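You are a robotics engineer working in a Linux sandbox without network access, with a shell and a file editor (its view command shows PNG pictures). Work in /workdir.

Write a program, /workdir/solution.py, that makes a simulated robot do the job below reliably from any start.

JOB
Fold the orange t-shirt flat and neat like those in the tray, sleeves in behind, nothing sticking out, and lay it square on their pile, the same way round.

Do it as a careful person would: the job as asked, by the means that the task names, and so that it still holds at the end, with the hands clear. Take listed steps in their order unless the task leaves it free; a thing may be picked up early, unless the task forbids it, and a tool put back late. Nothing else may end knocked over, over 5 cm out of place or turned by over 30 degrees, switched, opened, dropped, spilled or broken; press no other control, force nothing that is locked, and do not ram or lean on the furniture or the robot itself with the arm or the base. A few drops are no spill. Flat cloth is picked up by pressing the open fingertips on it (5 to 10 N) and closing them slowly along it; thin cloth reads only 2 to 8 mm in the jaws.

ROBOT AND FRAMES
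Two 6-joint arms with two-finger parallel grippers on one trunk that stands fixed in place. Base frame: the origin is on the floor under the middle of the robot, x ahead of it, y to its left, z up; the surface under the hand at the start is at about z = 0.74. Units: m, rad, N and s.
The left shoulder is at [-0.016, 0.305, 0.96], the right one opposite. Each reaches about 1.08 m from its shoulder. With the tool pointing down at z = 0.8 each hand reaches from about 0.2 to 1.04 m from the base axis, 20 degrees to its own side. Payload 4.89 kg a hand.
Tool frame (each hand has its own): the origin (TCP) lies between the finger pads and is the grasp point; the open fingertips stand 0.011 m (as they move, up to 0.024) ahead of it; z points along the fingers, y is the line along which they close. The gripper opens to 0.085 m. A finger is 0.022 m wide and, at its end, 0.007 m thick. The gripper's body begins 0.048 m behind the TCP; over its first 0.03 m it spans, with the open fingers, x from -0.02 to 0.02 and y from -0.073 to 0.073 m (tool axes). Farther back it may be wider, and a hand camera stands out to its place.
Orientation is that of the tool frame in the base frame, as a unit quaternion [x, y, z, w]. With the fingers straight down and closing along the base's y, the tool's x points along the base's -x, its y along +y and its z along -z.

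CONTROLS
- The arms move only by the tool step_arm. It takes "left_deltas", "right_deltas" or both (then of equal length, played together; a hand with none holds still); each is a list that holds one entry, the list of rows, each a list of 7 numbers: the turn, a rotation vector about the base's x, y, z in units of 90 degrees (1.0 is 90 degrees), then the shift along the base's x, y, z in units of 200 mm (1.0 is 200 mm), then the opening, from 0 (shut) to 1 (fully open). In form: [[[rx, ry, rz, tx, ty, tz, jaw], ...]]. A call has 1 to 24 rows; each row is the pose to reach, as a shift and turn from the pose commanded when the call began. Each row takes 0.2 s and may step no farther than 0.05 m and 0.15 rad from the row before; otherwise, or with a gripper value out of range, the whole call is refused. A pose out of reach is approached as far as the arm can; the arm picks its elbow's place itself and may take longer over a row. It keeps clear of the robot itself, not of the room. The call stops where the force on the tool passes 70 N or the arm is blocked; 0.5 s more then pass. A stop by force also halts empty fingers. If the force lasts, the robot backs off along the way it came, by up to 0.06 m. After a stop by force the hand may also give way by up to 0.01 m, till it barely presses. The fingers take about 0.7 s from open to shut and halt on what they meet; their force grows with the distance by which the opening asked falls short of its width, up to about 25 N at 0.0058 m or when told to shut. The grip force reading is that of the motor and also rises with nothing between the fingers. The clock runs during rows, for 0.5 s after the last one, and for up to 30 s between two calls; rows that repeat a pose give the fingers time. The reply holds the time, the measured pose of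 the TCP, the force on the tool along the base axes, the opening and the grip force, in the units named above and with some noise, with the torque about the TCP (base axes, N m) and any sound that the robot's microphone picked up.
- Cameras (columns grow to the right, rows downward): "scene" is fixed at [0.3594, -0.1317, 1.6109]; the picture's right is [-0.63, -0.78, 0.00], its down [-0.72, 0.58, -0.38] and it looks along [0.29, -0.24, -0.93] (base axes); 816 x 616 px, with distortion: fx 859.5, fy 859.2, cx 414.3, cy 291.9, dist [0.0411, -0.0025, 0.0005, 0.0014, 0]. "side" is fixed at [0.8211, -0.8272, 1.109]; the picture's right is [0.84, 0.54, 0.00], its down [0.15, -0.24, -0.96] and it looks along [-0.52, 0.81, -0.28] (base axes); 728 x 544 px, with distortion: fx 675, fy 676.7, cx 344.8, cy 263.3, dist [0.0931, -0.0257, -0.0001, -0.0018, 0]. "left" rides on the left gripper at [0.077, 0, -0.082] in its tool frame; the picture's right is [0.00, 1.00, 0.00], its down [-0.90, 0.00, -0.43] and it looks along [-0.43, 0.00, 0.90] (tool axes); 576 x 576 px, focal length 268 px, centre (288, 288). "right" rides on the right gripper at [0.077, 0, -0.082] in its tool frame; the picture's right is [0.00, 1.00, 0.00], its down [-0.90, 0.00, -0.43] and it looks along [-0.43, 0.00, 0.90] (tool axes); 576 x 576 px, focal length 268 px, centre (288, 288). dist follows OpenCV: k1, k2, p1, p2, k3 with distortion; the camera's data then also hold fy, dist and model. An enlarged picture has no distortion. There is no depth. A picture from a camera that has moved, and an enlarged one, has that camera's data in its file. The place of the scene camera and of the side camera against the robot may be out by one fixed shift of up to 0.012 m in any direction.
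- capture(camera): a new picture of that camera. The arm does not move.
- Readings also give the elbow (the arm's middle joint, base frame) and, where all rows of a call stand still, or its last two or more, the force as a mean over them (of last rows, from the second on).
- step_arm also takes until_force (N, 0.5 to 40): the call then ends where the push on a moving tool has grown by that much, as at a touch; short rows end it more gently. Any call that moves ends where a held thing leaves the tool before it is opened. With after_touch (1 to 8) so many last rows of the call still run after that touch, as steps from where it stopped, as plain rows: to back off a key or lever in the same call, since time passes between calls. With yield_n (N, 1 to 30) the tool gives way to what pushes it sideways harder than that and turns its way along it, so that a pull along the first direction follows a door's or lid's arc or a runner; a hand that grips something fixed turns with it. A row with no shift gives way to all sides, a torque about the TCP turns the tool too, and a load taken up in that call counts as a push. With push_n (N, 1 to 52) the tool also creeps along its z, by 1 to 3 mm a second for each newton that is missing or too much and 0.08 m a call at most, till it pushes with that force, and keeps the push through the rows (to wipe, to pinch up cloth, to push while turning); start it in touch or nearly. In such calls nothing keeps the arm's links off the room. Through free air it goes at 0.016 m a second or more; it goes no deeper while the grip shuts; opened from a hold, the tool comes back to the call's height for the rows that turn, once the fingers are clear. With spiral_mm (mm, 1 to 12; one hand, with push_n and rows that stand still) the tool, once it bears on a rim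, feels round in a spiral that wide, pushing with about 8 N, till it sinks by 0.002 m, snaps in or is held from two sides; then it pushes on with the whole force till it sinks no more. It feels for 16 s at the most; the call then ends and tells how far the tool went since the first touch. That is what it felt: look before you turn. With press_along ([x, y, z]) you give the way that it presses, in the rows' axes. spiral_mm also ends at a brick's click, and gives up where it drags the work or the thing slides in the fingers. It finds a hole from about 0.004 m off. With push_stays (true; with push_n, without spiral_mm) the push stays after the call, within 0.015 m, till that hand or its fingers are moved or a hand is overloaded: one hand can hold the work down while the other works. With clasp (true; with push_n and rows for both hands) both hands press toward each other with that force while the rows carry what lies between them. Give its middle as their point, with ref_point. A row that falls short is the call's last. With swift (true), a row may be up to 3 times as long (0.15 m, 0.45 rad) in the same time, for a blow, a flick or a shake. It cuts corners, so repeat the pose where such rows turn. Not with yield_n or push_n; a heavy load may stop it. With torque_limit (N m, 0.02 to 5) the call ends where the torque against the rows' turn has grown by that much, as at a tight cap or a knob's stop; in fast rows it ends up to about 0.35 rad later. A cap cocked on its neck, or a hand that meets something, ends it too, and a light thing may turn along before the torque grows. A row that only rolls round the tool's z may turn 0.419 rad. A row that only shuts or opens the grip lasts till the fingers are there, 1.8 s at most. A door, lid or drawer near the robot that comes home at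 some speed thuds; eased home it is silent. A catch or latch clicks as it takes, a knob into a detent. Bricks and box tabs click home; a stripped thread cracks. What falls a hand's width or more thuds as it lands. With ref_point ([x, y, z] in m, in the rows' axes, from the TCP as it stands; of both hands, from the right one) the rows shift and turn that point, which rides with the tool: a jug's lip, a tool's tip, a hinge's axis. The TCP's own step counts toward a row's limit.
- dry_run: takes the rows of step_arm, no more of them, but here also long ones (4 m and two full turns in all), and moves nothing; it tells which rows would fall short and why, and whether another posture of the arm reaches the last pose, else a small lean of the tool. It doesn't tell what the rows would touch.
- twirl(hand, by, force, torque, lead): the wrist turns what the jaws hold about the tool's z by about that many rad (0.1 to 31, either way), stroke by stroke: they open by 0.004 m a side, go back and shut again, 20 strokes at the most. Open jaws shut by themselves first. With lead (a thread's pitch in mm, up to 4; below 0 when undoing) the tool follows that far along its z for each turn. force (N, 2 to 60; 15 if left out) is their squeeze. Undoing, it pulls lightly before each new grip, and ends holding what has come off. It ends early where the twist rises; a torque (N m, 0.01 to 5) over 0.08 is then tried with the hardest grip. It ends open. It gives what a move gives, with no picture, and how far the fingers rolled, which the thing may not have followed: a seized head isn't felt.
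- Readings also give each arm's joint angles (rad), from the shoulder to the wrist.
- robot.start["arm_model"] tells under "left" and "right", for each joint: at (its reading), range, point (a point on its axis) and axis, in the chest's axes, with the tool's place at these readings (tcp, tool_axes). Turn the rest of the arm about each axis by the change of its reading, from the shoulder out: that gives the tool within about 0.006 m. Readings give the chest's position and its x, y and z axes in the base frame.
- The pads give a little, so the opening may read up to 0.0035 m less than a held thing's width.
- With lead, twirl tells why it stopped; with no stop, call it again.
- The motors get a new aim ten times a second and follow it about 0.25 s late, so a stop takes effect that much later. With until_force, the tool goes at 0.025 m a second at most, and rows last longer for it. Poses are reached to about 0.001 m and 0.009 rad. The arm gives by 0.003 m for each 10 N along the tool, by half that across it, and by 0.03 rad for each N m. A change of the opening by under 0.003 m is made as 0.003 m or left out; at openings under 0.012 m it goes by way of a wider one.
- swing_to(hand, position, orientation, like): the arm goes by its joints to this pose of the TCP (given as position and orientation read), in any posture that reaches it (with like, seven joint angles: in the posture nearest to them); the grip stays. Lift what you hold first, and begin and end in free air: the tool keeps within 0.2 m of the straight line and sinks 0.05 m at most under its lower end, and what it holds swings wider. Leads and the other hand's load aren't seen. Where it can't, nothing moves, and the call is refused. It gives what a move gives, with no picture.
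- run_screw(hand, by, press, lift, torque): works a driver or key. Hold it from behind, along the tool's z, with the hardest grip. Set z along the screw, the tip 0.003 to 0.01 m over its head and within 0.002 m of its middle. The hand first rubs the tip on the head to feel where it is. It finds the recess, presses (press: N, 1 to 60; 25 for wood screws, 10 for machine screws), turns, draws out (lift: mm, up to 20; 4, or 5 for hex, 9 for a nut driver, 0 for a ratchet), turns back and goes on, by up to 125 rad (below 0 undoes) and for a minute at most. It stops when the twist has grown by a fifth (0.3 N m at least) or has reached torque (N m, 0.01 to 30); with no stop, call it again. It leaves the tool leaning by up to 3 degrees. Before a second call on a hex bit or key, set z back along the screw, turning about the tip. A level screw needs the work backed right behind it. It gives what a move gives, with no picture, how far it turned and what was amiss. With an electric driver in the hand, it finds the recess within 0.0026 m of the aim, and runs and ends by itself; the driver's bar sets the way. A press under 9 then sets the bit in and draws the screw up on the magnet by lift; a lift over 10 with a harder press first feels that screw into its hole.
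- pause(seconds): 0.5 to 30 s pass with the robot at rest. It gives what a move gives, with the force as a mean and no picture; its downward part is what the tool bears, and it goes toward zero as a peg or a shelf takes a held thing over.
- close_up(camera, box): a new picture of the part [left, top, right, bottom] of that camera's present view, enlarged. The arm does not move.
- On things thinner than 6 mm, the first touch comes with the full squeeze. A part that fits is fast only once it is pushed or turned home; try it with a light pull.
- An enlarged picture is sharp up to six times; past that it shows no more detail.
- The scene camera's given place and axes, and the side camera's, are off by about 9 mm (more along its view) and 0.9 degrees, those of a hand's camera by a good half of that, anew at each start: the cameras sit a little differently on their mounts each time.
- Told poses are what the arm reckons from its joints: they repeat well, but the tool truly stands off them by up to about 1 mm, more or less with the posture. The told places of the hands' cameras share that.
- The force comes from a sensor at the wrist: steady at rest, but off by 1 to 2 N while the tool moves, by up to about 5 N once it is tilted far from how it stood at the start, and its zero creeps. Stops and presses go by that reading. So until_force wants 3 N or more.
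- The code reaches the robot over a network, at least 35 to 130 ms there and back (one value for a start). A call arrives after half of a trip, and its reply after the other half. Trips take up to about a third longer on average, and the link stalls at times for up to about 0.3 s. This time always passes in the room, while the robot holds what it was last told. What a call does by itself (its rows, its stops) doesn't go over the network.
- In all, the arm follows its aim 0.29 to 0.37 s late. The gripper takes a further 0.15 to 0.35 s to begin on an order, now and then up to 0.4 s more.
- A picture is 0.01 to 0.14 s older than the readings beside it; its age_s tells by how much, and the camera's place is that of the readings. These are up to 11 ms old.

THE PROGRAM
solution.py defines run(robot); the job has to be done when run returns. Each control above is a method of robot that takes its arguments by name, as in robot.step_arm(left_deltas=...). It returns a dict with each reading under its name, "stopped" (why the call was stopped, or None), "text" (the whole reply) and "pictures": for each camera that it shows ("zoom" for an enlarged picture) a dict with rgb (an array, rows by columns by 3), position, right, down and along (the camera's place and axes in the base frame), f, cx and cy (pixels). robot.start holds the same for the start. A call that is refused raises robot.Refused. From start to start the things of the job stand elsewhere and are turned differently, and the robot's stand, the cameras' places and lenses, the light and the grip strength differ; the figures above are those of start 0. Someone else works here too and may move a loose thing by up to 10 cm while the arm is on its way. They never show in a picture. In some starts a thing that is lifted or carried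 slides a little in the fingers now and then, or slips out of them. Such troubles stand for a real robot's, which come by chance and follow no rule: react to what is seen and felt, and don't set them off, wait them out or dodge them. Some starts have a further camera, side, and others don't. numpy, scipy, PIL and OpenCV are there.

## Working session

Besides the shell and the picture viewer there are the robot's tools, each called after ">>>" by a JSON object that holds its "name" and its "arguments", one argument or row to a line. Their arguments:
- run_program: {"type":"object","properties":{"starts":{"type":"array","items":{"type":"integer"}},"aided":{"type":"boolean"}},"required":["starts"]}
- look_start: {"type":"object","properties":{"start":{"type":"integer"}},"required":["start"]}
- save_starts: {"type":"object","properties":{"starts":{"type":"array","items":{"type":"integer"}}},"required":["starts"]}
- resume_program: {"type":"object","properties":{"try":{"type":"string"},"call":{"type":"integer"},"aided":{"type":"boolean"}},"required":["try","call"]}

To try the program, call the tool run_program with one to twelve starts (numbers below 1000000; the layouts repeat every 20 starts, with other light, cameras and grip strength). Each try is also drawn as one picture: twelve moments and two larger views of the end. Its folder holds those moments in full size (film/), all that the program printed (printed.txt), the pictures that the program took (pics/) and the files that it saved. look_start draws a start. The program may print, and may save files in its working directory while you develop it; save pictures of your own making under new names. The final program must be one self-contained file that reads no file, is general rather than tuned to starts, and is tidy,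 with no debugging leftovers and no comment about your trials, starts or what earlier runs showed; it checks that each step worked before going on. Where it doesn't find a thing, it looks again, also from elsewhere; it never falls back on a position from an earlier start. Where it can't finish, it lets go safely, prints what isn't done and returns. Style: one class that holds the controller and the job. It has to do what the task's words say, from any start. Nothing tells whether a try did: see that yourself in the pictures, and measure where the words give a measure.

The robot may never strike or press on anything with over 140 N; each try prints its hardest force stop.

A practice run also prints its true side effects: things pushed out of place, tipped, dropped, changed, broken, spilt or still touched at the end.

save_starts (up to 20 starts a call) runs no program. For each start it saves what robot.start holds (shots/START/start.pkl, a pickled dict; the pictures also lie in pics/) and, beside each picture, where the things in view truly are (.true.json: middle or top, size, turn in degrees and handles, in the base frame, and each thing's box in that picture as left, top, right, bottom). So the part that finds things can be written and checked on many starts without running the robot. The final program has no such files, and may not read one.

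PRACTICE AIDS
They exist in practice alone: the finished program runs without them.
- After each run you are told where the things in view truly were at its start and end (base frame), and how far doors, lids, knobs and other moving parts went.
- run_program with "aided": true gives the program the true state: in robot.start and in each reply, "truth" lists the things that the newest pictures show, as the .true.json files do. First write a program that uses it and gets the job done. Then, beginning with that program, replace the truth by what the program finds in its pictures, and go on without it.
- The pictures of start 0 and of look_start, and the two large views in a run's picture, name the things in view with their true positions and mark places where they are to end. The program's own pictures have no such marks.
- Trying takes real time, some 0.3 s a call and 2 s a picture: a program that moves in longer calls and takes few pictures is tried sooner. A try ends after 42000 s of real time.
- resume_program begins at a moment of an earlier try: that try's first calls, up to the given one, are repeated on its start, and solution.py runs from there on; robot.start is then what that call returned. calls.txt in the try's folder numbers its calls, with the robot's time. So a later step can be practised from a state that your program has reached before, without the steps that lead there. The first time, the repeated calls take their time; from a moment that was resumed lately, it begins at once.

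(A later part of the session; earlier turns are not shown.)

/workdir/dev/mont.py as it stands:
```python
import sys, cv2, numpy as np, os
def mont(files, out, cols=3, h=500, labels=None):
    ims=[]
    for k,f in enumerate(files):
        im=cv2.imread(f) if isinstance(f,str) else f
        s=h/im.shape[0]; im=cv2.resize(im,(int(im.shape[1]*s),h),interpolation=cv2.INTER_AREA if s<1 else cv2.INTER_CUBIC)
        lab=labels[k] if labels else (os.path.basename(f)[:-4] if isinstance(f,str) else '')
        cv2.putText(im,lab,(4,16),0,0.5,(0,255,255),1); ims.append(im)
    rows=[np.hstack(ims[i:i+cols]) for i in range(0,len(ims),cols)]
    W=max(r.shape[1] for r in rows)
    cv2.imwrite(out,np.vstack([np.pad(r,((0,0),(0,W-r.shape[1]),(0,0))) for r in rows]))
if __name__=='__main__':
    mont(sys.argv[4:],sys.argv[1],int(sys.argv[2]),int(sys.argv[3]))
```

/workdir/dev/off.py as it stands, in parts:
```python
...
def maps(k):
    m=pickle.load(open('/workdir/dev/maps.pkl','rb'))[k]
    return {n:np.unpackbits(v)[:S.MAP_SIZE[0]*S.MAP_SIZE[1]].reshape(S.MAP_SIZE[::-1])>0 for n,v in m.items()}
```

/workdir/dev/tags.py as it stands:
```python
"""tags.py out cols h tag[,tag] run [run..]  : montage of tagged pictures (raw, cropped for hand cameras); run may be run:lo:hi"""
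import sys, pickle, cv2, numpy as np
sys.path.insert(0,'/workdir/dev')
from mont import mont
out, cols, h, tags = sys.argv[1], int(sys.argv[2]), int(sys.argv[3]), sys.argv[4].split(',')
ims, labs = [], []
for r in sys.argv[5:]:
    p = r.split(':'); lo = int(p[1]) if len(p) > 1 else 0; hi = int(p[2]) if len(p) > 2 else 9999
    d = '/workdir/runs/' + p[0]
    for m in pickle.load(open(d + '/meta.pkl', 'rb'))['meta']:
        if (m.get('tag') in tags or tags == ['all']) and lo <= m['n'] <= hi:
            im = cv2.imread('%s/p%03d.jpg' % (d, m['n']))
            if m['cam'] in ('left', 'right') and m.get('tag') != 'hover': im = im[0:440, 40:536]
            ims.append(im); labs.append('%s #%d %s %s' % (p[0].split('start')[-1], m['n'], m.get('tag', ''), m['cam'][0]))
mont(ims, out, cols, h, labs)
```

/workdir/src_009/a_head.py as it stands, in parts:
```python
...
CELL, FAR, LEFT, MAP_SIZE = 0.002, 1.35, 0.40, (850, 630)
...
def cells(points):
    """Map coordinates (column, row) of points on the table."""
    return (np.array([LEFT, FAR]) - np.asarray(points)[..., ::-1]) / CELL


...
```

```bash
cd /workdir; cut -c1-200 runs/012_start8/log.txt | tail -80; python3 dev/tags.py view/a.png 4 400 extra,judge,fold 012_start8
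```

```text
[ 257.2     1]   #1 right_d,swift rows 3 dt 2.4  | r [0.599, -0.3, 1.314] w0.0851 F[-0.4, -0.5, 1.0]
[ 257.2     2] PIC 1 judge corners [[0.424, -0.53, 0.744], [0.314, -0.213, 0.75], [0.634, -0.106, 0.741], [0.761, -0.403, 0.741]] neck [0.811, -0.208, 0.742] open 0.89 top 0.766
[ 257.2     2] JUDGE frame [ 0.375 -0.369  0.336] spread 0.983 sleeves 0.04 up 0 area 0.1632
[ 260.1     4]   #3 left_de,right_d,swift rows 9 dt 2.9  | l [0.342, -0.228, 0.904] w0.0358 F[0.3, 0.3, 0.1] | r [0.446, -0.504, 0.904] w0.0358 F[0.4, -1.1, 0.4]
[ 260.1     4] PIC 2 hover corners [[0.424, -0.53, 0.744], [0.314, -0.213, 0.75], [0.634, -0.106, 0.741], [0.761, -0.403, 0.741]] neck [0.811, -0.208, 0.742] open 0.89 top 0.766
[ 260.1     5] PIC 3 hover corners [[0.424, -0.53, 0.744], [0.314, -0.213, 0.75], [0.634, -0.106, 0.741], [0.761, -0.403, 0.741]] neck [0.811, -0.208, 0.742] open 0.89 top 0.766
[ 262.0     9]   #6 left_de,right_d rows 5 dt 1.9  | l [0.342, -0.228, 0.767] w0.0358 F[0.1, -0.4, 0.4] | r [0.447, -0.504, 0.767] w0.0358 F[-0.4, -1.2, 1.5]
[ 265.1    37]   #7 left_de,right_d,push_n,press_a rows 9 dt 3.1  | l [0.343, -0.229, 0.767] w0.0029 F[1.3, -0.8, 6.2] | r [0.447, -0.504, 0.766] w0.0051 F[-1.0, -0.7, 9.1]
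[ 266.8    54]   #8 left_de,right_d,swift rows 2 dt 1.7  | l [0.342, -0.228, 0.86] w0.0029 F[0.9, -1.2, -0.2] | r [0.446, -0.504, 0.861] w0.0032 F[-0.2, 1.0, 1.0]
[ 268.7    71]   #9 left_de,right_d,swift rows 6 dt 1.9  | l [0.34, -0.152, 1.251] w0.0026 F[0.2, -2.1, -0.2] | r [0.3, -0.45, 1.251] w0.0032 F[-0.3, 0.6, 0.2]
[ 270.0    82]   #10 left_de,right_d,swift rows 3 dt 1.3  | l [0.34, -0.152, 1.25] w0.0026 F[0.1, -1.9, -0.3] | r [0.3, -0.449, 1.251] w0.0032 F[-0.6, 0.0, 0.5]
[ 270.0    82] FLING E
[ 272.6   104]   #11 left_de,right_d,swift rows 9 dt 2.6  | l [0.439, -0.165, 0.781] w0.0026 F[0.3, -1.8, 0.2] | r [0.397, -0.463, 0.781] w0.0032 F[0.4, 0.9, 0.2]
[ 272.6   106] PIC 4 extra corners [[0.368, -0.48, 0.758], [0.421, -0.152, 0.771], [0.808, -0.124, 0.751], [0.75, -0.542, 0.741]] neck [0.779, -0.355, 0.742] open 0.84 top 0.773
[ 272.6   109] PIC 5 extra corners [[0.368, -0.48, 0.758], [0.421, -0.151, 0.771], [0.808, -0.124, 0.751], [0.75, -0.542, 0.741]] neck [0.779, -0.355, 0.742] open 0.84 top 0.773
[ 274.9   126]   #14 left_de,right_d,swift rows 7 dt 2.3  | l [0.341, -0.151, 1.25] w0.0026 F[0.1, -1.9, -0.4] | r [0.3, -0.45, 1.251] w0.0032 F[0.5, 0.7, -0.5]
[ 276.3   136]   #15 left_de,right_d,swift rows 3 dt 1.4  | l [0.342, -0.151, 1.25] w0.0026 F[-0.1, -1.5, -0.1] | r [0.3, -0.45, 1.251] w0.0032 F[0.9, 0.8, -0.4]
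[ 276.3   136] FLING A
[ 278.8   157]   #16 left_de,right_d,swift rows 8 dt 2.5  | l [0.439, -0.165, 0.781] w0.0026 F[0.1, -1.0, 0.1] | r [0.398, -0.464, 0.782] w0.0032 F[0.3, 0.7, 1.3]
[ 278.8   158] PIC 6 extra corners [[0.369, -0.48, 0.758], [0.422, -0.155, 0.77], [0.799, -0.128, 0.744], [0.758, -0.555, 0.746]] neck [0.758, -0.353, 0.745] open 0.81 top 0.774
[ 278.8   160] PIC 7 extra corners [[0.369, -0.48, 0.759], [0.422, -0.155, 0.769], [0.799, -0.128, 0.744], [0.758, -0.555, 0.746]] neck [0.758, -0.353, 0.745] open 0.82 top 0.774
[ 282.6   191]   #19 left_de,right_d,swift rows 10 dt 3.8  | l [0.894, -0.221, 1.229] w0.0026 F[4.5, 4.9, -3.2] | r [0.867, -0.528, 1.25] w0.0032 F[1.0, 0.6, 0.0]
[ 287.2   230]   #20 left_de,right_d rows 19 dt 4.6  | l [0.439, -0.166, 0.773] w0.0026 F[0.6, -1.1, 0.4] | r [0.399, -0.463, 0.773] w0.0032 F[0.5, -0.4, 0.4]
[ 290.4   240]   #21 left_de,right_d rows 8 dt 3.2  | l [0.441, -0.167, 0.894] w0.0422 F[0.0, 0.2, 0.3] | r [0.399, -0.464, 0.896] w0.0422 F[-0.4, -0.9, 0.7]
[ 292.3   241]   #22 left_de,swift rows 6 dt 1.9  | l [0.48, 0.42, 1.165] w0.0851 F[0.5, -0.3, 0.6]
[ 294.3   242]   #23 right_d,swift rows 6 dt 2.0  | r [0.656, -0.348, 1.314] w0.0851 F[-0.1, -1.1, 0.0]
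[ 294.3   244] PIC 8 judge corners [[0.369, -0.481, 0.742], [0.419, -0.148, 0.755], [0.788, -0.193, 0.741], [0.737, -0.557, 0.741]] neck [0.86, -0.386, 0.742] open 0.93 top 0.766
[ 294.3   244] JUDGE frame [ 0.399 -0.314  6.133] spread 0.989 sleeves 0.34 up 0 area 0.1714
[ 294.3   244] FOLD 1 sh [0.39  0.209]
[ 297.3   245]   #25 right_d,swift rows 6 dt 3.0  | r [0.819, -0.173, 0.905] w0.0339 F[-0.7, 0.2, 0.3]
[ 297.3   246] PIC 9 hover corners [[0.369, -0.481, 0.742], [0.419, -0.148, 0.755], [0.788, -0.193, 0.741], [0.737, -0.557, 0.741]] neck [0.86, -0.386, 0.742] open 0.93 top 0.766
[ 300.0   255]   #27 right_d rows 5 dt 2.7  | r [0.818, -0.172, 0.767] w0.0339 F[0.2, -1.2, 3.0]
[ 302.5   276]   #28 right_d,push_n,press_a rows 9 dt 2.5  | r [0.819, -0.171, 0.767] w0.0038 F[-1.1, -0.1, 6.2]
[ 308.0   317]   #29 right_d rows 19 dt 5.5  | r [0.774, -0.424, 0.898] w0.0294 F[-1.6, -1.7, 0.6]
[ 309.9   318]   #30 right_d,swift rows 6 dt 1.9  | r [0.645, -0.351, 1.213] w0.0851 F[-0.6, -0.2, 0.7]
[ 309.9   319] PIC 10 fold corners [[0.365, -0.474, 0.742], [0.481, -0.148, 0.753], [0.794, -0.375, 0.749], [0.737, -0.557, 0.741]] neck [0.86, -0.397, 0.742] open 0.74 top 0.777
[ 309.9   319] FOLD 1 hem [0.076 0.162]
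[ 311.8   320]   #32 right_d,swift rows 5 dt 1.9  | r [0.501, -0.165, 0.903] w0.0336 F[-0.5, -0.1, 1.0]
[ 311.8   321] PIC 11 hover corners [[0.365, -0.474, 0.742], [0.481, -0.148, 0.753], [0.794, -0.375, 0.749], [0.737, -0.557, 0.741]] neck [0.86, -0.397, 0.742] open 0.74 top 0.777
[ 313.5   326]   #34 right_d rows 5 dt 1.7  | r [0.501, -0.164, 0.767] w0.0336 F[0.1, -1.8, 0.7]
[ 316.0   346]   #35 right_d,push_n,press_a rows 9 dt 2.5  | r [0.502, -0.164, 0.766] w0.0026 F[-1.7, -1.5, 8.7]
[ 320.8   375]   #36 right_d rows 15 dt 4.8  | r [0.474, -0.324, 0.898] w0.0304 F[-1.4, -0.8, 1.1]
[ 322.7   376]   #37 right_d,swift rows 6 dt 1.9  | r [0.645, -0.352, 1.214] w0.0848 F[-0.1, -1.1, 0.6]
[ 322.7   377] PIC 12 fold corners [[0.362, -0.47, 0.743], [0.465, -0.268, 0.764], [0.788, -0.367, 0.75], [0.737, -0.557, 0.741]] neck [0.86, -0.395, 0.742] open 0.69 top 0.778
[ 322.7   377] FOLD -1 hem [0.017 0.15 ]
[ 324.7   378]   #39 right_d,swift rows 6 dt 2.0  | r [0.39, -0.461, 0.905] w0.0346 F[1.0, -0.8, 0.5]
[ 324.7   379] PIC 13 hover corners [[0.362, -0.47, 0.743], [0.465, -0.268, 0.764], [0.788, -0.367, 0.75], [0.737, -0.557, 0.741]] neck [0.86, -0.395, 0.742] open 0.69 top 0.778
[ 326.6   382]   #41 right_d rows 5 dt 1.9  | r [0.389, -0.46, 0.767] w0.0346 F[-0.4, -0.7, 1.2]
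[ 329.1   405]   #42 right_d,push_n,press_a rows 9 dt 2.5  | r [0.389, -0.462, 0.766] w0.0035 F[-0.6, -2.2, 7.2]
[ 333.2   432]   #43 right_d rows 13 dt 4.1  | r [0.411, -0.338, 0.902] w0.0301 F[-0.1, -1.3, 1.2]
[ 335.3   433]   #44 right_d,swift rows 7 dt 2.1  | r [0.646, -0.352, 1.214] w0.0851 F[-0.5, -1.1, 1.1]
[ 335.3   434] PIC 14 fold corners [[0.379, -0.376, 0.743], [0.465, -0.268, 0.764], [0.778, -0.374, 0.75], [0.689, -0.556, 0.741]] neck [0.843, -0.411, 0.742] open 0.61 top 0.778
[ 335.3   434] FOLD -1 sh [0.39 0.18]
[ 337.3   435]   #46 right_d,swift rows 6 dt 2.0  | r [0.752, -0.554, 0.904] w0.0339 F[0.4, -0.4, 0.8]
[ 337.3   436] PIC 15 hover corners [[0.379, -0.376, 0.743], [0.465, -0.268, 0.764], [0.778, -0.374, 0.75], [0.689, -0.556, 0.741]] neck [0.843, -0.411, 0.742] open 0.61 top 0.778
[ 339.1   439]   #48 right_d rows 5 dt 1.8  | r [0.753, -0.554, 0.767] w0.0339 F[0.1, 0.3, 0.9]
[ 341.7   457]   #49 right_d,push_n,press_a rows 9 dt 2.6  | r [0.753, -0.555, 0.766] w0.0026 F[-1.6, -0.5, 7.0]
[ 350.8   532]   #50 right_d rows 16 dt 9.1  | r [0.783, -0.372, 0.901] w0.0301 F[0.9, -0.9, 1.1]
[ 353.1   534]   #51 right_d,swift rows 7 dt 2.3  | r [0.645, -0.351, 1.214] w0.0851 F[0.0, -0.7, 1.3]
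[ 353.1   535] PIC 16 fold corners [[0.361, -0.451, 0.742], [0.465, -0.268, 0.764], [0.778, -0.363, 0.751], [0.736, -0.448, 0.741]] neck [0.844, -0.397, 0.742] open 0.49 top 0.783
```

View /workdir/view/a.png

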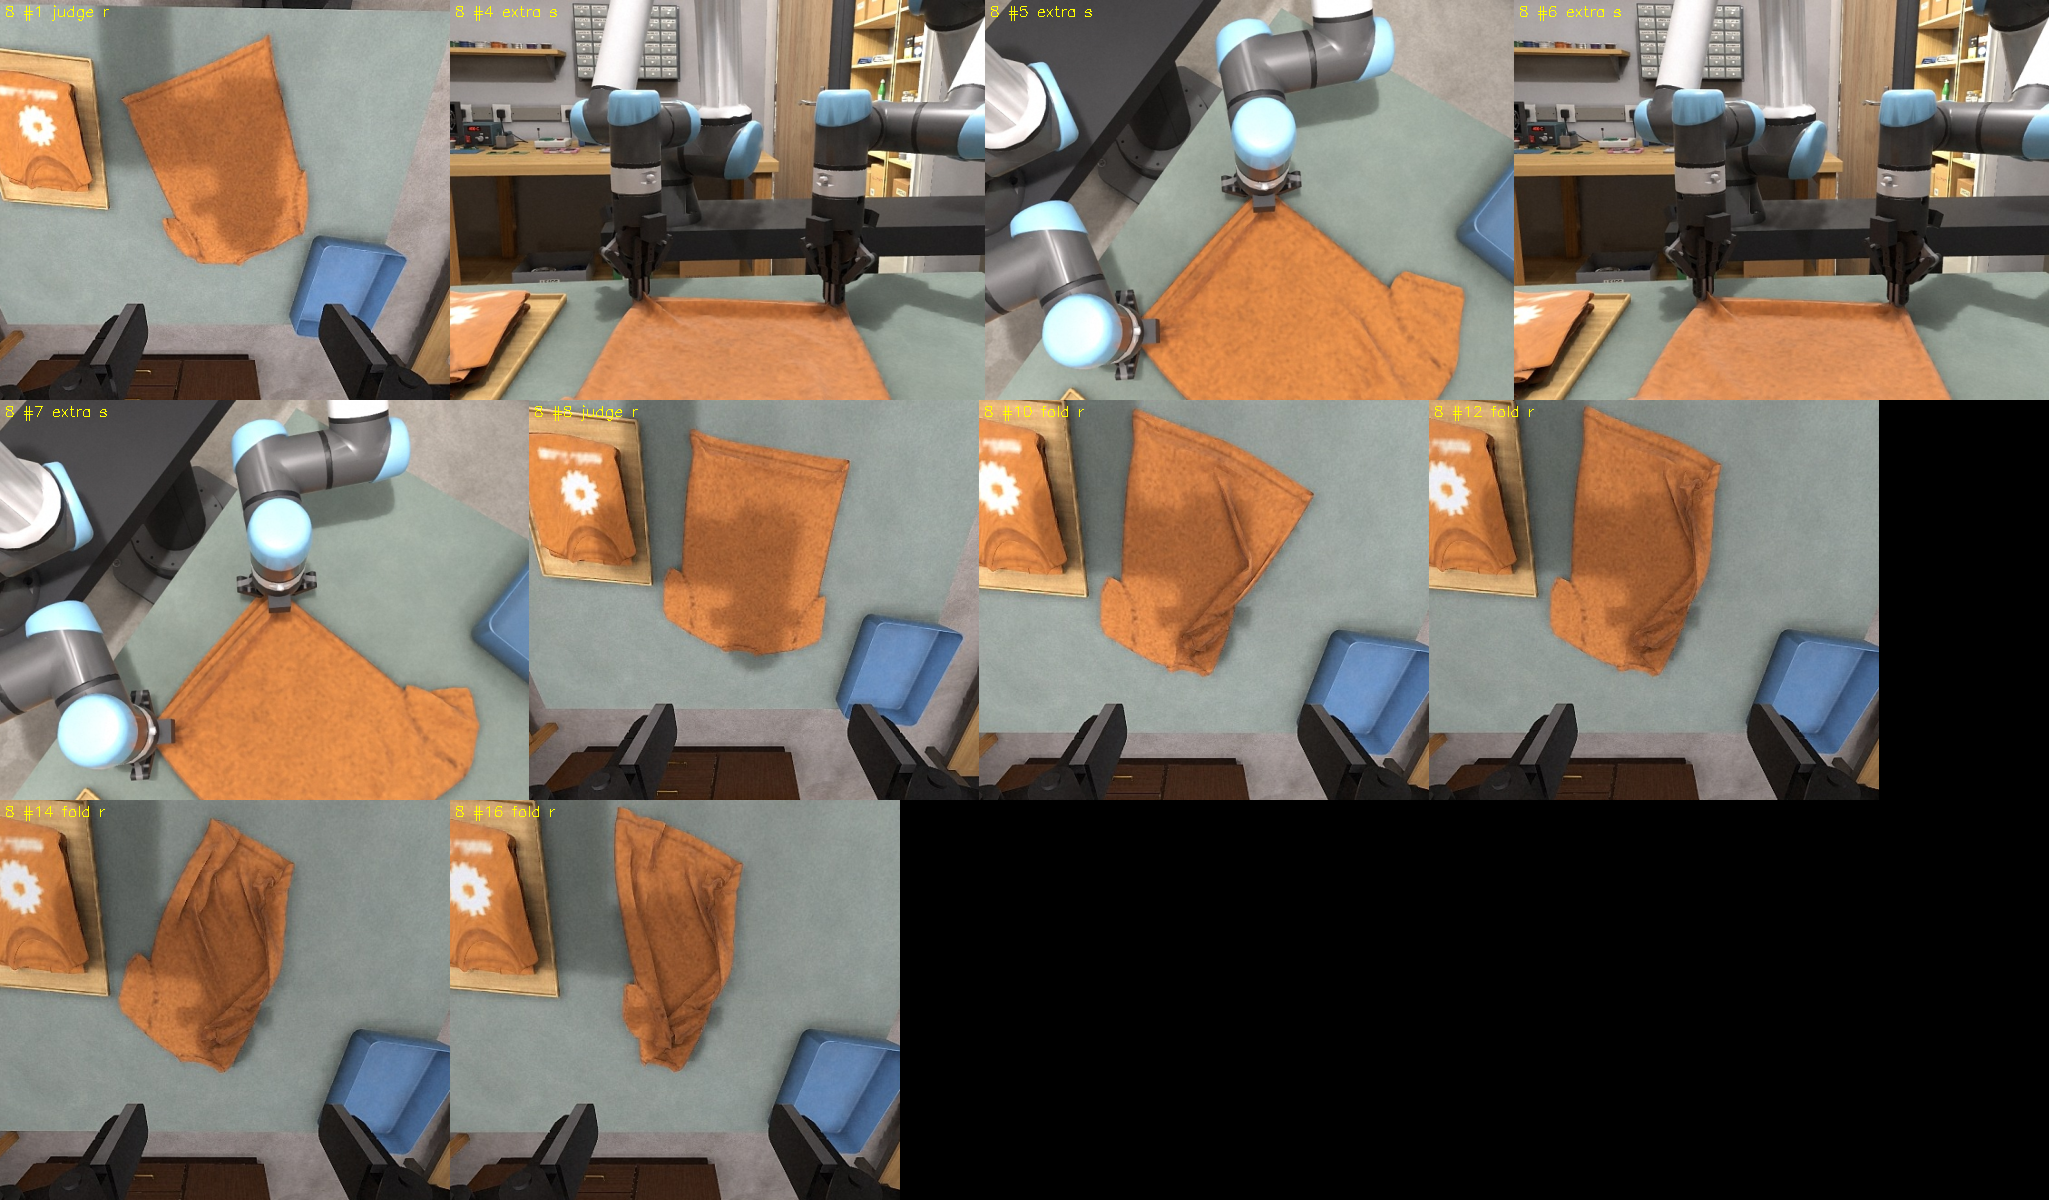

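```bash
cd /workdir
cat dev/dry.py dev/off.py dev/sim.py dev/mx.sh; sed -n 1,60p runs/012_start8/calls.txt | cut -c1-150 | tail -5; grep -n "" runs/012_start8/calls.txt | sed -n 160,195p | cut -c1-120
```

```text
"""run the experiment against the kinematic fake, with a flat shirt drawn at a frame"""
import sys, os, numpy as np
import sim
S=sim.S
os.makedirs('/tmp/f_start8',exist_ok=True); os.chdir('/tmp/f_start8')
f=sim.Fake(int(S.BASE.split('start')[-1])%20); fr=np.array(eval(sys.argv[1])); f.shirt=sim.tee(fr,False)[:1]
d=S.restore(f,S.BASE); d.save=False; f.dev=d; d.tint=np.array([-0.07,0.1]); d.mount=np.zeros(6); d.park()
S.experiment(d); print(f.worst, f.s['time'])
"""offline access to a run's pictures through the solution's vision code"""
import sys, pickle, cv2, numpy as np, importlib.util
sys.path.insert(0,'/workdir/dev')
from mont import mont
def load_solution(path='/workdir/solution.py'):
    spec = importlib.util.spec_from_file_location('sol', path); m = importlib.util.module_from_spec(spec); spec.loader.exec_module(m); return m
S = load_solution()
class R: pass
def folder(run):
    d = '/workdir/runs/' + run
    pk = pickle.load(open(d + '/meta.pkl', 'rb'))
    k = int(run.split('start')[-1].split('_')[0]) % 20
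    r = R(); r.start = pickle.load(open('/workdir/shots/%d/start.pkl' % k, 'rb'))
    f = S.ShirtFolder(r); f.meta = {m['n']: m for m in pk['meta']}; f.dir = d; f.tint = pk['tint']
    last = pk['meta'][-1]; f.mount, f.table = last['mount'], last['table']
    def pic(n):
        m = dict(f.meta[n]); m['rgb'] = cv2.imread('%s/p%03d.jpg' % (d, n))[..., ::-1].copy(); m['hand'] = m['cam']; return m
    f.pic = pic
    return f
def feed(f, numbers):
    it = iter(numbers); f.photo = lambda *a, **k: f.pic(next(it))
def rgb_map(f, pic, h=0.003, cell=None):
    eye, axes = f.camera(pic, f.mount * (pic['hand'] == 'right'))
    lens = [[pic['f'], 0, pic['cx'] - 0.5], [0, pic['f'], pic['cy'] - 0.5], [0, 0, 1]]
    warp = lens @ axes.T @ [[0, -S.CELL, S.FAR - eye[0]], [-S.CELL, 0, S.LEFT - eye[1]], [0, 0, f.table + h - eye[2]]]
    return cv2.warpPerspective(pic['rgb'][..., ::-1].copy(), warp, S.MAP_SIZE, flags=cv2.INTER_CUBIC | cv2.WARP_INVERSE_MAP)
def outline(im, mask, colour):
    cs, _ = cv2.findContours(mask.astype(np.uint8), cv2.RETR_LIST, cv2.CHAIN_APPROX_NONE); cv2.drawContours(im, cs, -1, colour, 1)
def in_frame(f, pic, frame, res=0.001, box=(-0.06, 0.54, -0.33, 0.33), h=0.003):
    """picture warped into a shirt frame: collar up"""
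    eye, axes = f.camera(pic, f.mount * (pic['hand'] == 'right'))
    U, V = np.meshgrid(np.arange(box[1], box[0], -res), np.arange(box[3], box[2], -res), indexing='ij')
    P = np.dstack([S.placed(frame, np.dstack([U, V])), np.full_like(U, f.table + h)])
    d = (P - eye) @ axes
    uv = (d[..., :2] / d[..., 2:] * pic['f'] + [pic['cx'] - 0.5, pic['cy'] - 0.5]).astype(np.float32)
    im = cv2.remap(pic['rgb'][..., ::-1].copy(), uv[..., 0], uv[..., 1], cv2.INTER_CUBIC)
    to = lambda p: np.round(np.stack([(box[3] - np.asarray(p)[..., 1]) / res, (box[1] - np.asarray(p)[..., 0]) / res], -1)).astype(np.int32)
    return im, to
def maps(k):
    m=pickle.load(open('/workdir/dev/maps.pkl','rb'))[k]
    return {n:np.unpackbits(v)[:S.MAP_SIZE[0]*S.MAP_SIZE[1]].reshape(S.MAP_SIZE[::-1])>0 for n,v in m.items()}
"""Kinematic stand-in with a drawn table and a scripted shirt; exercises code paths, planners and row limits."""
import pickle, json, glob, numpy as np, sys, importlib.util, os, cv2, time
from scipy.spatial.transform import Rotation as Rot
spec = importlib.util.spec_from_file_location('s', '/workdir/solution.py'); S = importlib.util.module_from_spec(spec); spec.loader.exec_module(S)
def layout(k):
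    T = {}
    for f in glob.glob(f'/workdir/shots/{k}/pics/*.true.json'):
        for t in json.load(open(f))['things']: T.setdefault(t['name'], t)
    for f in glob.glob(f'/workdir/runs/006_start{k}/0*.pkl'):
        for t in pickle.load(open(f, 'rb')).get('truth', []): T.setdefault(t['name'], t)
    c = np.array(T['orange t-shirt']['centre']); N = np.round((c[:2] - [0.045, 0.005]) / 0.05) * 0.05 + [0.045, 0.005]
    g = lambda n, d: np.array([*T[n]['centre'][:2], np.radians(T[n]['yaw'] + 90)]) if n in T else np.array([*(N + d), 0.1])
    return N, g('wash tub', (0.29, 0.31)), g('shirt tray', (-0.02, -0.38))
def rect(a, b): return [(a / 2, b / 2), (a / 2, -b / 2), (-a / 2, -b / 2), (-a / 2, b / 2)]
def disc(c, r): return np.array(c) + r * S.heading(np.arange(0, 6.28, 0.3))
OR = (215, 120, 55)
class Fake:
    class Refused(Exception): pass
    def __init__(self, k):
        self.start = pickle.load(open(f'/workdir/shots/{k}/start.pkl', 'rb')); self.s = dict(self.start)
        self.N, self.tub, self.tray = layout(k); self.shirt = [(disc(self.N, 0.1), OR)]; self.worst = {}
    def draw(self):
        im = np.zeros((*S.MAP_SIZE[::-1], 3), np.uint8); im[:] = (150, 135, 125); N = self.N
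        im[S.drawn(N + np.array([(-.22, .51), (.565, .51), (.565, -.675), (-.22, -.675)]))] = (135, 145, 130)
        im[S.drawn(S.placed(self.tub, rect(.3, .23)))] = (80, 120, 170); im[S.drawn(S.placed(self.tray, rect(.32, .27)))] = (200, 160, 100)
        for poly, col in self.shirt: im[S.drawn(poly)] = col
        top = np.zeros_like(im); top[S.drawn(S.placed(self.tray, rect(.244, .215)))] = OR
        top[S.drawn(S.placed(self.tray, disc((0, 0), .037)), S.placed(self.tray, np.array(rect(.016, .11)) - (.08, 0)))] = (240, 235, 230)
        return im, top
    def step_arm(self, left_deltas=None, right_deltas=None, swift=False, **kw):
        k = 3 if swift else 1; self.s['stopped'] = None
        for h, d in (('left', left_deltas), ('right', right_deltas)):
            if d is None: continue
            json.dumps(d); rows = np.array(d[0]); assert 1 <= len(rows) <= 24 and 0 <= rows[:, 6].min() and rows[:, 6].max() <= 1
            p = np.vstack([[0, 0, 0], rows[:, 3:6] * 0.2]); R = Rot.from_rotvec(np.vstack([[0, 0, 0], rows[:, :3] * np.pi / 2]))
            assert np.linalg.norm(np.diff(p, axis=0), axis=1).max() <= 0.05 * k, ('step', h, np.linalg.norm(np.diff(p, axis=0), axis=1))
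            assert (R[1:] * R[:-1].inv()).magnitude().max() <= 0.15 * k, ('turn', h, (R[1:] * R[:-1].inv()).magnitude())
            pos = np.array(self.s[h + '_position']) + p[-1]
            if 'until_force' in kw and pos[2] < 0.764: pos[2] = 0.764; self.s['stopped'] = 'touch'
            elif 'until_force' in kw: pos = pos - 0.6 * p[-1]; self.s['stopped'] = 'touch'
            for q, r in zip(np.array(self.s[h + '_position']) + p[1:], R[1:] * Rot.from_quat(self.s[h + '_orientation'])):
                b = np.array([0.06, 0.42 if h == 'left' else -0.42, 0.96]); w = q - 0.242 * r.apply([0, 0, 1]); D = np.linalg.norm((w - b)[:2])
                pan = np.arctan2(*(w - b)[1::-1]) - S.INWARD[h] * np.arcsin(min(1, .134 / D)); et = np.array([-np.sin(pan), np.cos(pan), 0])
                l = np.cross(et, r.apply([0, 0, 1])); l /= np.linalg.norm(l); span = np.linalg.norm(w + .1 * l - S.INWARD[h] * .134 * et - b)
                q6 = abs(np.arctan2(np.cross(l, r.apply([1, 0, 0])) @ r.apply([0, 0, 1]), l @ r.apply([1, 0, 0])))
                for key, v in (('far', span - .815), ('near', .13 - span), ('inner', .15 - D), ('q6', q6 - 3.0)):
                    if v > 0 and v > self.worst.get((key, h, self.dev.stage), 0): self.worst[key, h, self.dev.stage] = round(float(v), 3)
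            self.s[h + '_position'] = list(pos); self.s[h + '_orientation'] = list((R[-1] * Rot.from_quat(self.s[h + '_orientation'])).as_quat())
            self.s[h + '_width'] = max(rows[-1, 6] * 0.085, 0.003); n = len(rows)
        gap = self.dev.clearance(self.dev.at)
        if gap < 0.02: self.worst['gap', self.dev.stage] = round(float(gap), 3)
        self.s['time'] += 0.2 * n + 0.8
        d = self.dev
        if d.stage == 'by_tips' and 'push_n' not in kw:
            for h in S.HANDS:
                if h + '_deltas' in dict(left_deltas=left_deltas, right_deltas=right_deltas) and (left_deltas if h == 'left' else right_deltas) and d.at[h]['jaw'] == 0 and abs(d.at[h]['h'] - .1) < 1e-6:
                    self.shirt = [(d.at[h]['xy'] + np.array([(0, 0), (.07, .3), (0, .43), (-.07, .25)]) * (1, S.INWARD[h]), OR)]
        return dict(self.s)
    def capture(self, camera):
        if camera not in S.HANDS: return dict(pictures={camera: self.start['pictures'][camera]})
        R = Rot.from_quat(self.s[camera + '_orientation']); e = np.array(self.s[camera + '_position']) + R.apply([0.077, 0, -0.082])
        p = dict(position=e, right=R.apply([0, 1, 0]), down=R.apply([-.903, 0, -.4295]), along=R.apply([-.4295, 0, .903]), f=267.6, cx=288., cy=288.)
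        out = None
        for im, z in zip(self.draw(), (0.742, 0.786)):
            H = np.array([[p['f'], 0, 287.5], [0, p['f'], 287.5], [0, 0, 1]]) @ np.array([p['right'], p['down'], p['along']]) @ [[0, -S.CELL, S.FAR - e[0]], [-S.CELL, 0, S.LEFT - e[1]], [0, 0, z - e[2]]]
            w = cv2.warpPerspective(im, H, (576, 576)); out = w if out is None else np.where(w[..., :1] > 100, w, out)
        return dict(pictures={camera: dict(p, rgb=out)})
    def pause(self, seconds): return dict(self.s)
def tee(frame, up):
    out = [(S.placed(frame, S.mirrored(S.BODY)), OR)] + [(S.placed(frame, np.multiply(S.SLEEVE, (1, s))), OR) for s in (1, -1)]
    return out + ([(S.placed(frame, disc((.35, 0), .037)), (240, 235, 230))] if up else [])
def script(fake, rng):
    D = S.Dev; D.save = False
    class T(D):
        def lay(self, outward, plan, drop, span=None, speed=0.3, **k):
            before = {h: self.at[h]['xy'] for h in S.HANDS}
            out = D.lay(self, outward, plan, drop, span, speed, **k); _, end, drag = plan[:3]; f = np.array([*end, drag])
            if self.stage == 'by_tips': fake.shirt = [(S.placed(f, [(0, .25), (0, -.25), (-.08, -.2), (-.24, 0), (-.1, .2)]), OR)]
            else:
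                if self.stage == 'by_corner': kind, fake.up = rng.choice(['hem', 'hem', 'side', 'edis']), rng.random() < .5
                else:
                    kind = 'hem' if S.within(fake.frame, before['left'])[0] < .2 else 'sh'
                    leading = fake.frame[2] + (np.pi if kind == 'hem' else 0); same = 0 if np.sin(S.bearing(before['left'] - before['right']) - leading) > 0 else np.pi
                    fake.up = fake.up != (np.cos(drag - same) < 0)
                fake.frame = {'hem': np.array([*S.placed(f, (.02, 0)), drag + np.pi]), 'sh': np.array([*S.placed(f, (-.415, 0)), drag]),
                              'side': np.array([*S.placed(f, (-.16, .2)), drag - np.pi / 2]), 'edis': np.array([*S.placed(f, (-.16, -.2)), drag + np.pi / 2])}[kind]
                fake.shirt = tee(fake.frame, fake.up); fake.story.append('%s%s%.0f(%.2f)' % (kind, '^' if fake.up else '_', np.degrees(S.wrap(drag)), plan[0]))
            return out
        def show(self, xy, tag):
            if tag == 'half': fake.shirt = [(S.placed(fake.frame, np.array(rect(.24, .21)) + (.12, 0)), OR), (S.placed(fake.frame, disc((.12, 0), .037)), (240, 235, 230))]
            return D.show(self, xy, tag)
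        def __init__(self, robot): fake.dev = self; D.__init__(self, robot)
    return T
if __name__ == '__main__':
    D0 = S.Dev
    for k in map(int, sys.argv[1:]):
        os.makedirs(f'/tmp/f_start{k}', exist_ok=True); os.chdir(f'/tmp/f_start{k}'); t = time.time()
        f = Fake(k % 20); f.story = []; S.Dev = D0; S.Dev = script(f, np.random.default_rng(k)); S.run(f)
        tr = [l.split('TROUBLE')[1].strip() for l in open('log.txt') if 'TROUBLE' in l]
        print(k, 't %.0f cpu %.0f' % (f.s['time'], time.time() - t), f.dev.stage, *f.story, f.worst, tr, flush=True)
cd /workdir/src && cat a_head.py b_motion.py c_vision.py d_spread.py e_fold.py z_dev.py x_base.py x_exp.py > ../solution.py
56 67.0 s step_arm
57 72.1 s step_arm
58 73.8 s step_arm
59 73.8 s capture
60 76.2 s step_arm
160:160 249.2 s step_arm
161:161 249.2 s capture
162:162 251.4 s step_arm
163:163 251.4 s capture
164:164 253.2 s step_arm
165:165 253.3 s capture
166:166 254.8 s step_arm
167:167 257.2 s step_arm
168:168 257.3 s capture
169:169 260.1 s step_arm
170:170 260.2 s capture
171:171 260.3 s capture
172:172 262.0 s step_arm
173:173 265.1 s step_arm
174:174 266.8 s step_arm
175:175 268.7 s step_arm
176:176 270.0 s step_arm
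177:177 272.6 s step_arm
178:178 272.7 s capture
179:179 272.8 s capture
180:180 274.9 s step_arm
181:181 276.3 s step_arm
182:182 278.8 s step_arm
183:183 278.8 s capture
184:184 278.9 s capture
185:185 282.6 s step_arm
186:186 287.2 s step_arm
187:187 290.4 s step_arm
188:188 292.3 s step_arm
189:189 294.3 s step_arm
190:190 294.4 s capture
191:191 297.3 s step_arm
192:192 297.4 s capture
193:193 300.0 s step_arm
194:194 302.5 s step_arm
195:195 308.0 s step_arm
```

```bash
cd /workdir/dev; cat > allmaps.py <<'E'
from off import *
ims=[]
for k in range(20):
    top,things,tray=maps(k)[:3] if isinstance(maps(k),(list,tuple)) else (maps(k)['top'],maps(k)['things'],maps(k)['tray'])
    im=np.zeros(top.shape+(3,),np.uint8); im[top]=(200,200,200); im[things]=(255,120,40); im[tray]=(40,160,220)
    for b,c in (((0.06,0.42),(0,0,255)),((0.06,-0.42),(0,160,0))):
        for r in (0.33,0.93,1.03): cv2.circle(im,tuple(int(v) for v in cells(b)),int(r/CELL),c,2)
    for x in np.arange(0.2,1.3,0.2): cv2.line(im,tuple(int(v) for v in cells((x,0.4))),tuple(int(v) for v in cells((x,-1.3))),(90,90,90),1)
    for y in np.arange(-1.2,0.3,0.2): cv2.line(im,tuple(int(v) for v in cells((0.1,y))),tuple(int(v) for v in cells((1.35,y))),(90,90,90) if abs(y)>0.01 else (0,0,0),1)
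    cv2.putText(im,str(k),(10,50),0,1.6,(255,255,255),3); ims.append(cv2.resize(im,None,fx=.45,fy=.45,interpolation=cv2.INTER_AREA))
cv2.imwrite('../view/maps.png',np.vstack([np.hstack(ims[i:i+5]) for i in range(0,20,5)]))
E
python3 allmaps.py
```

```text
Traceback (most recent call last):
  File "/workdir/dev/allmaps.py", line 7, in <module>
    for r in (0.33,0.93,1.03): cv2.circle(im,tuple(int(v) for v in cells(b)),int(r/CELL),c,2)
                                                                   ^^^^^
NameError: name 'cells' is not defined
```

```bash
cd /workdir/dev; sed -i '1a cells,CELL=S.cells,S.CELL' allmaps.py; python3 allmaps.py
```

```text
(no output)
```

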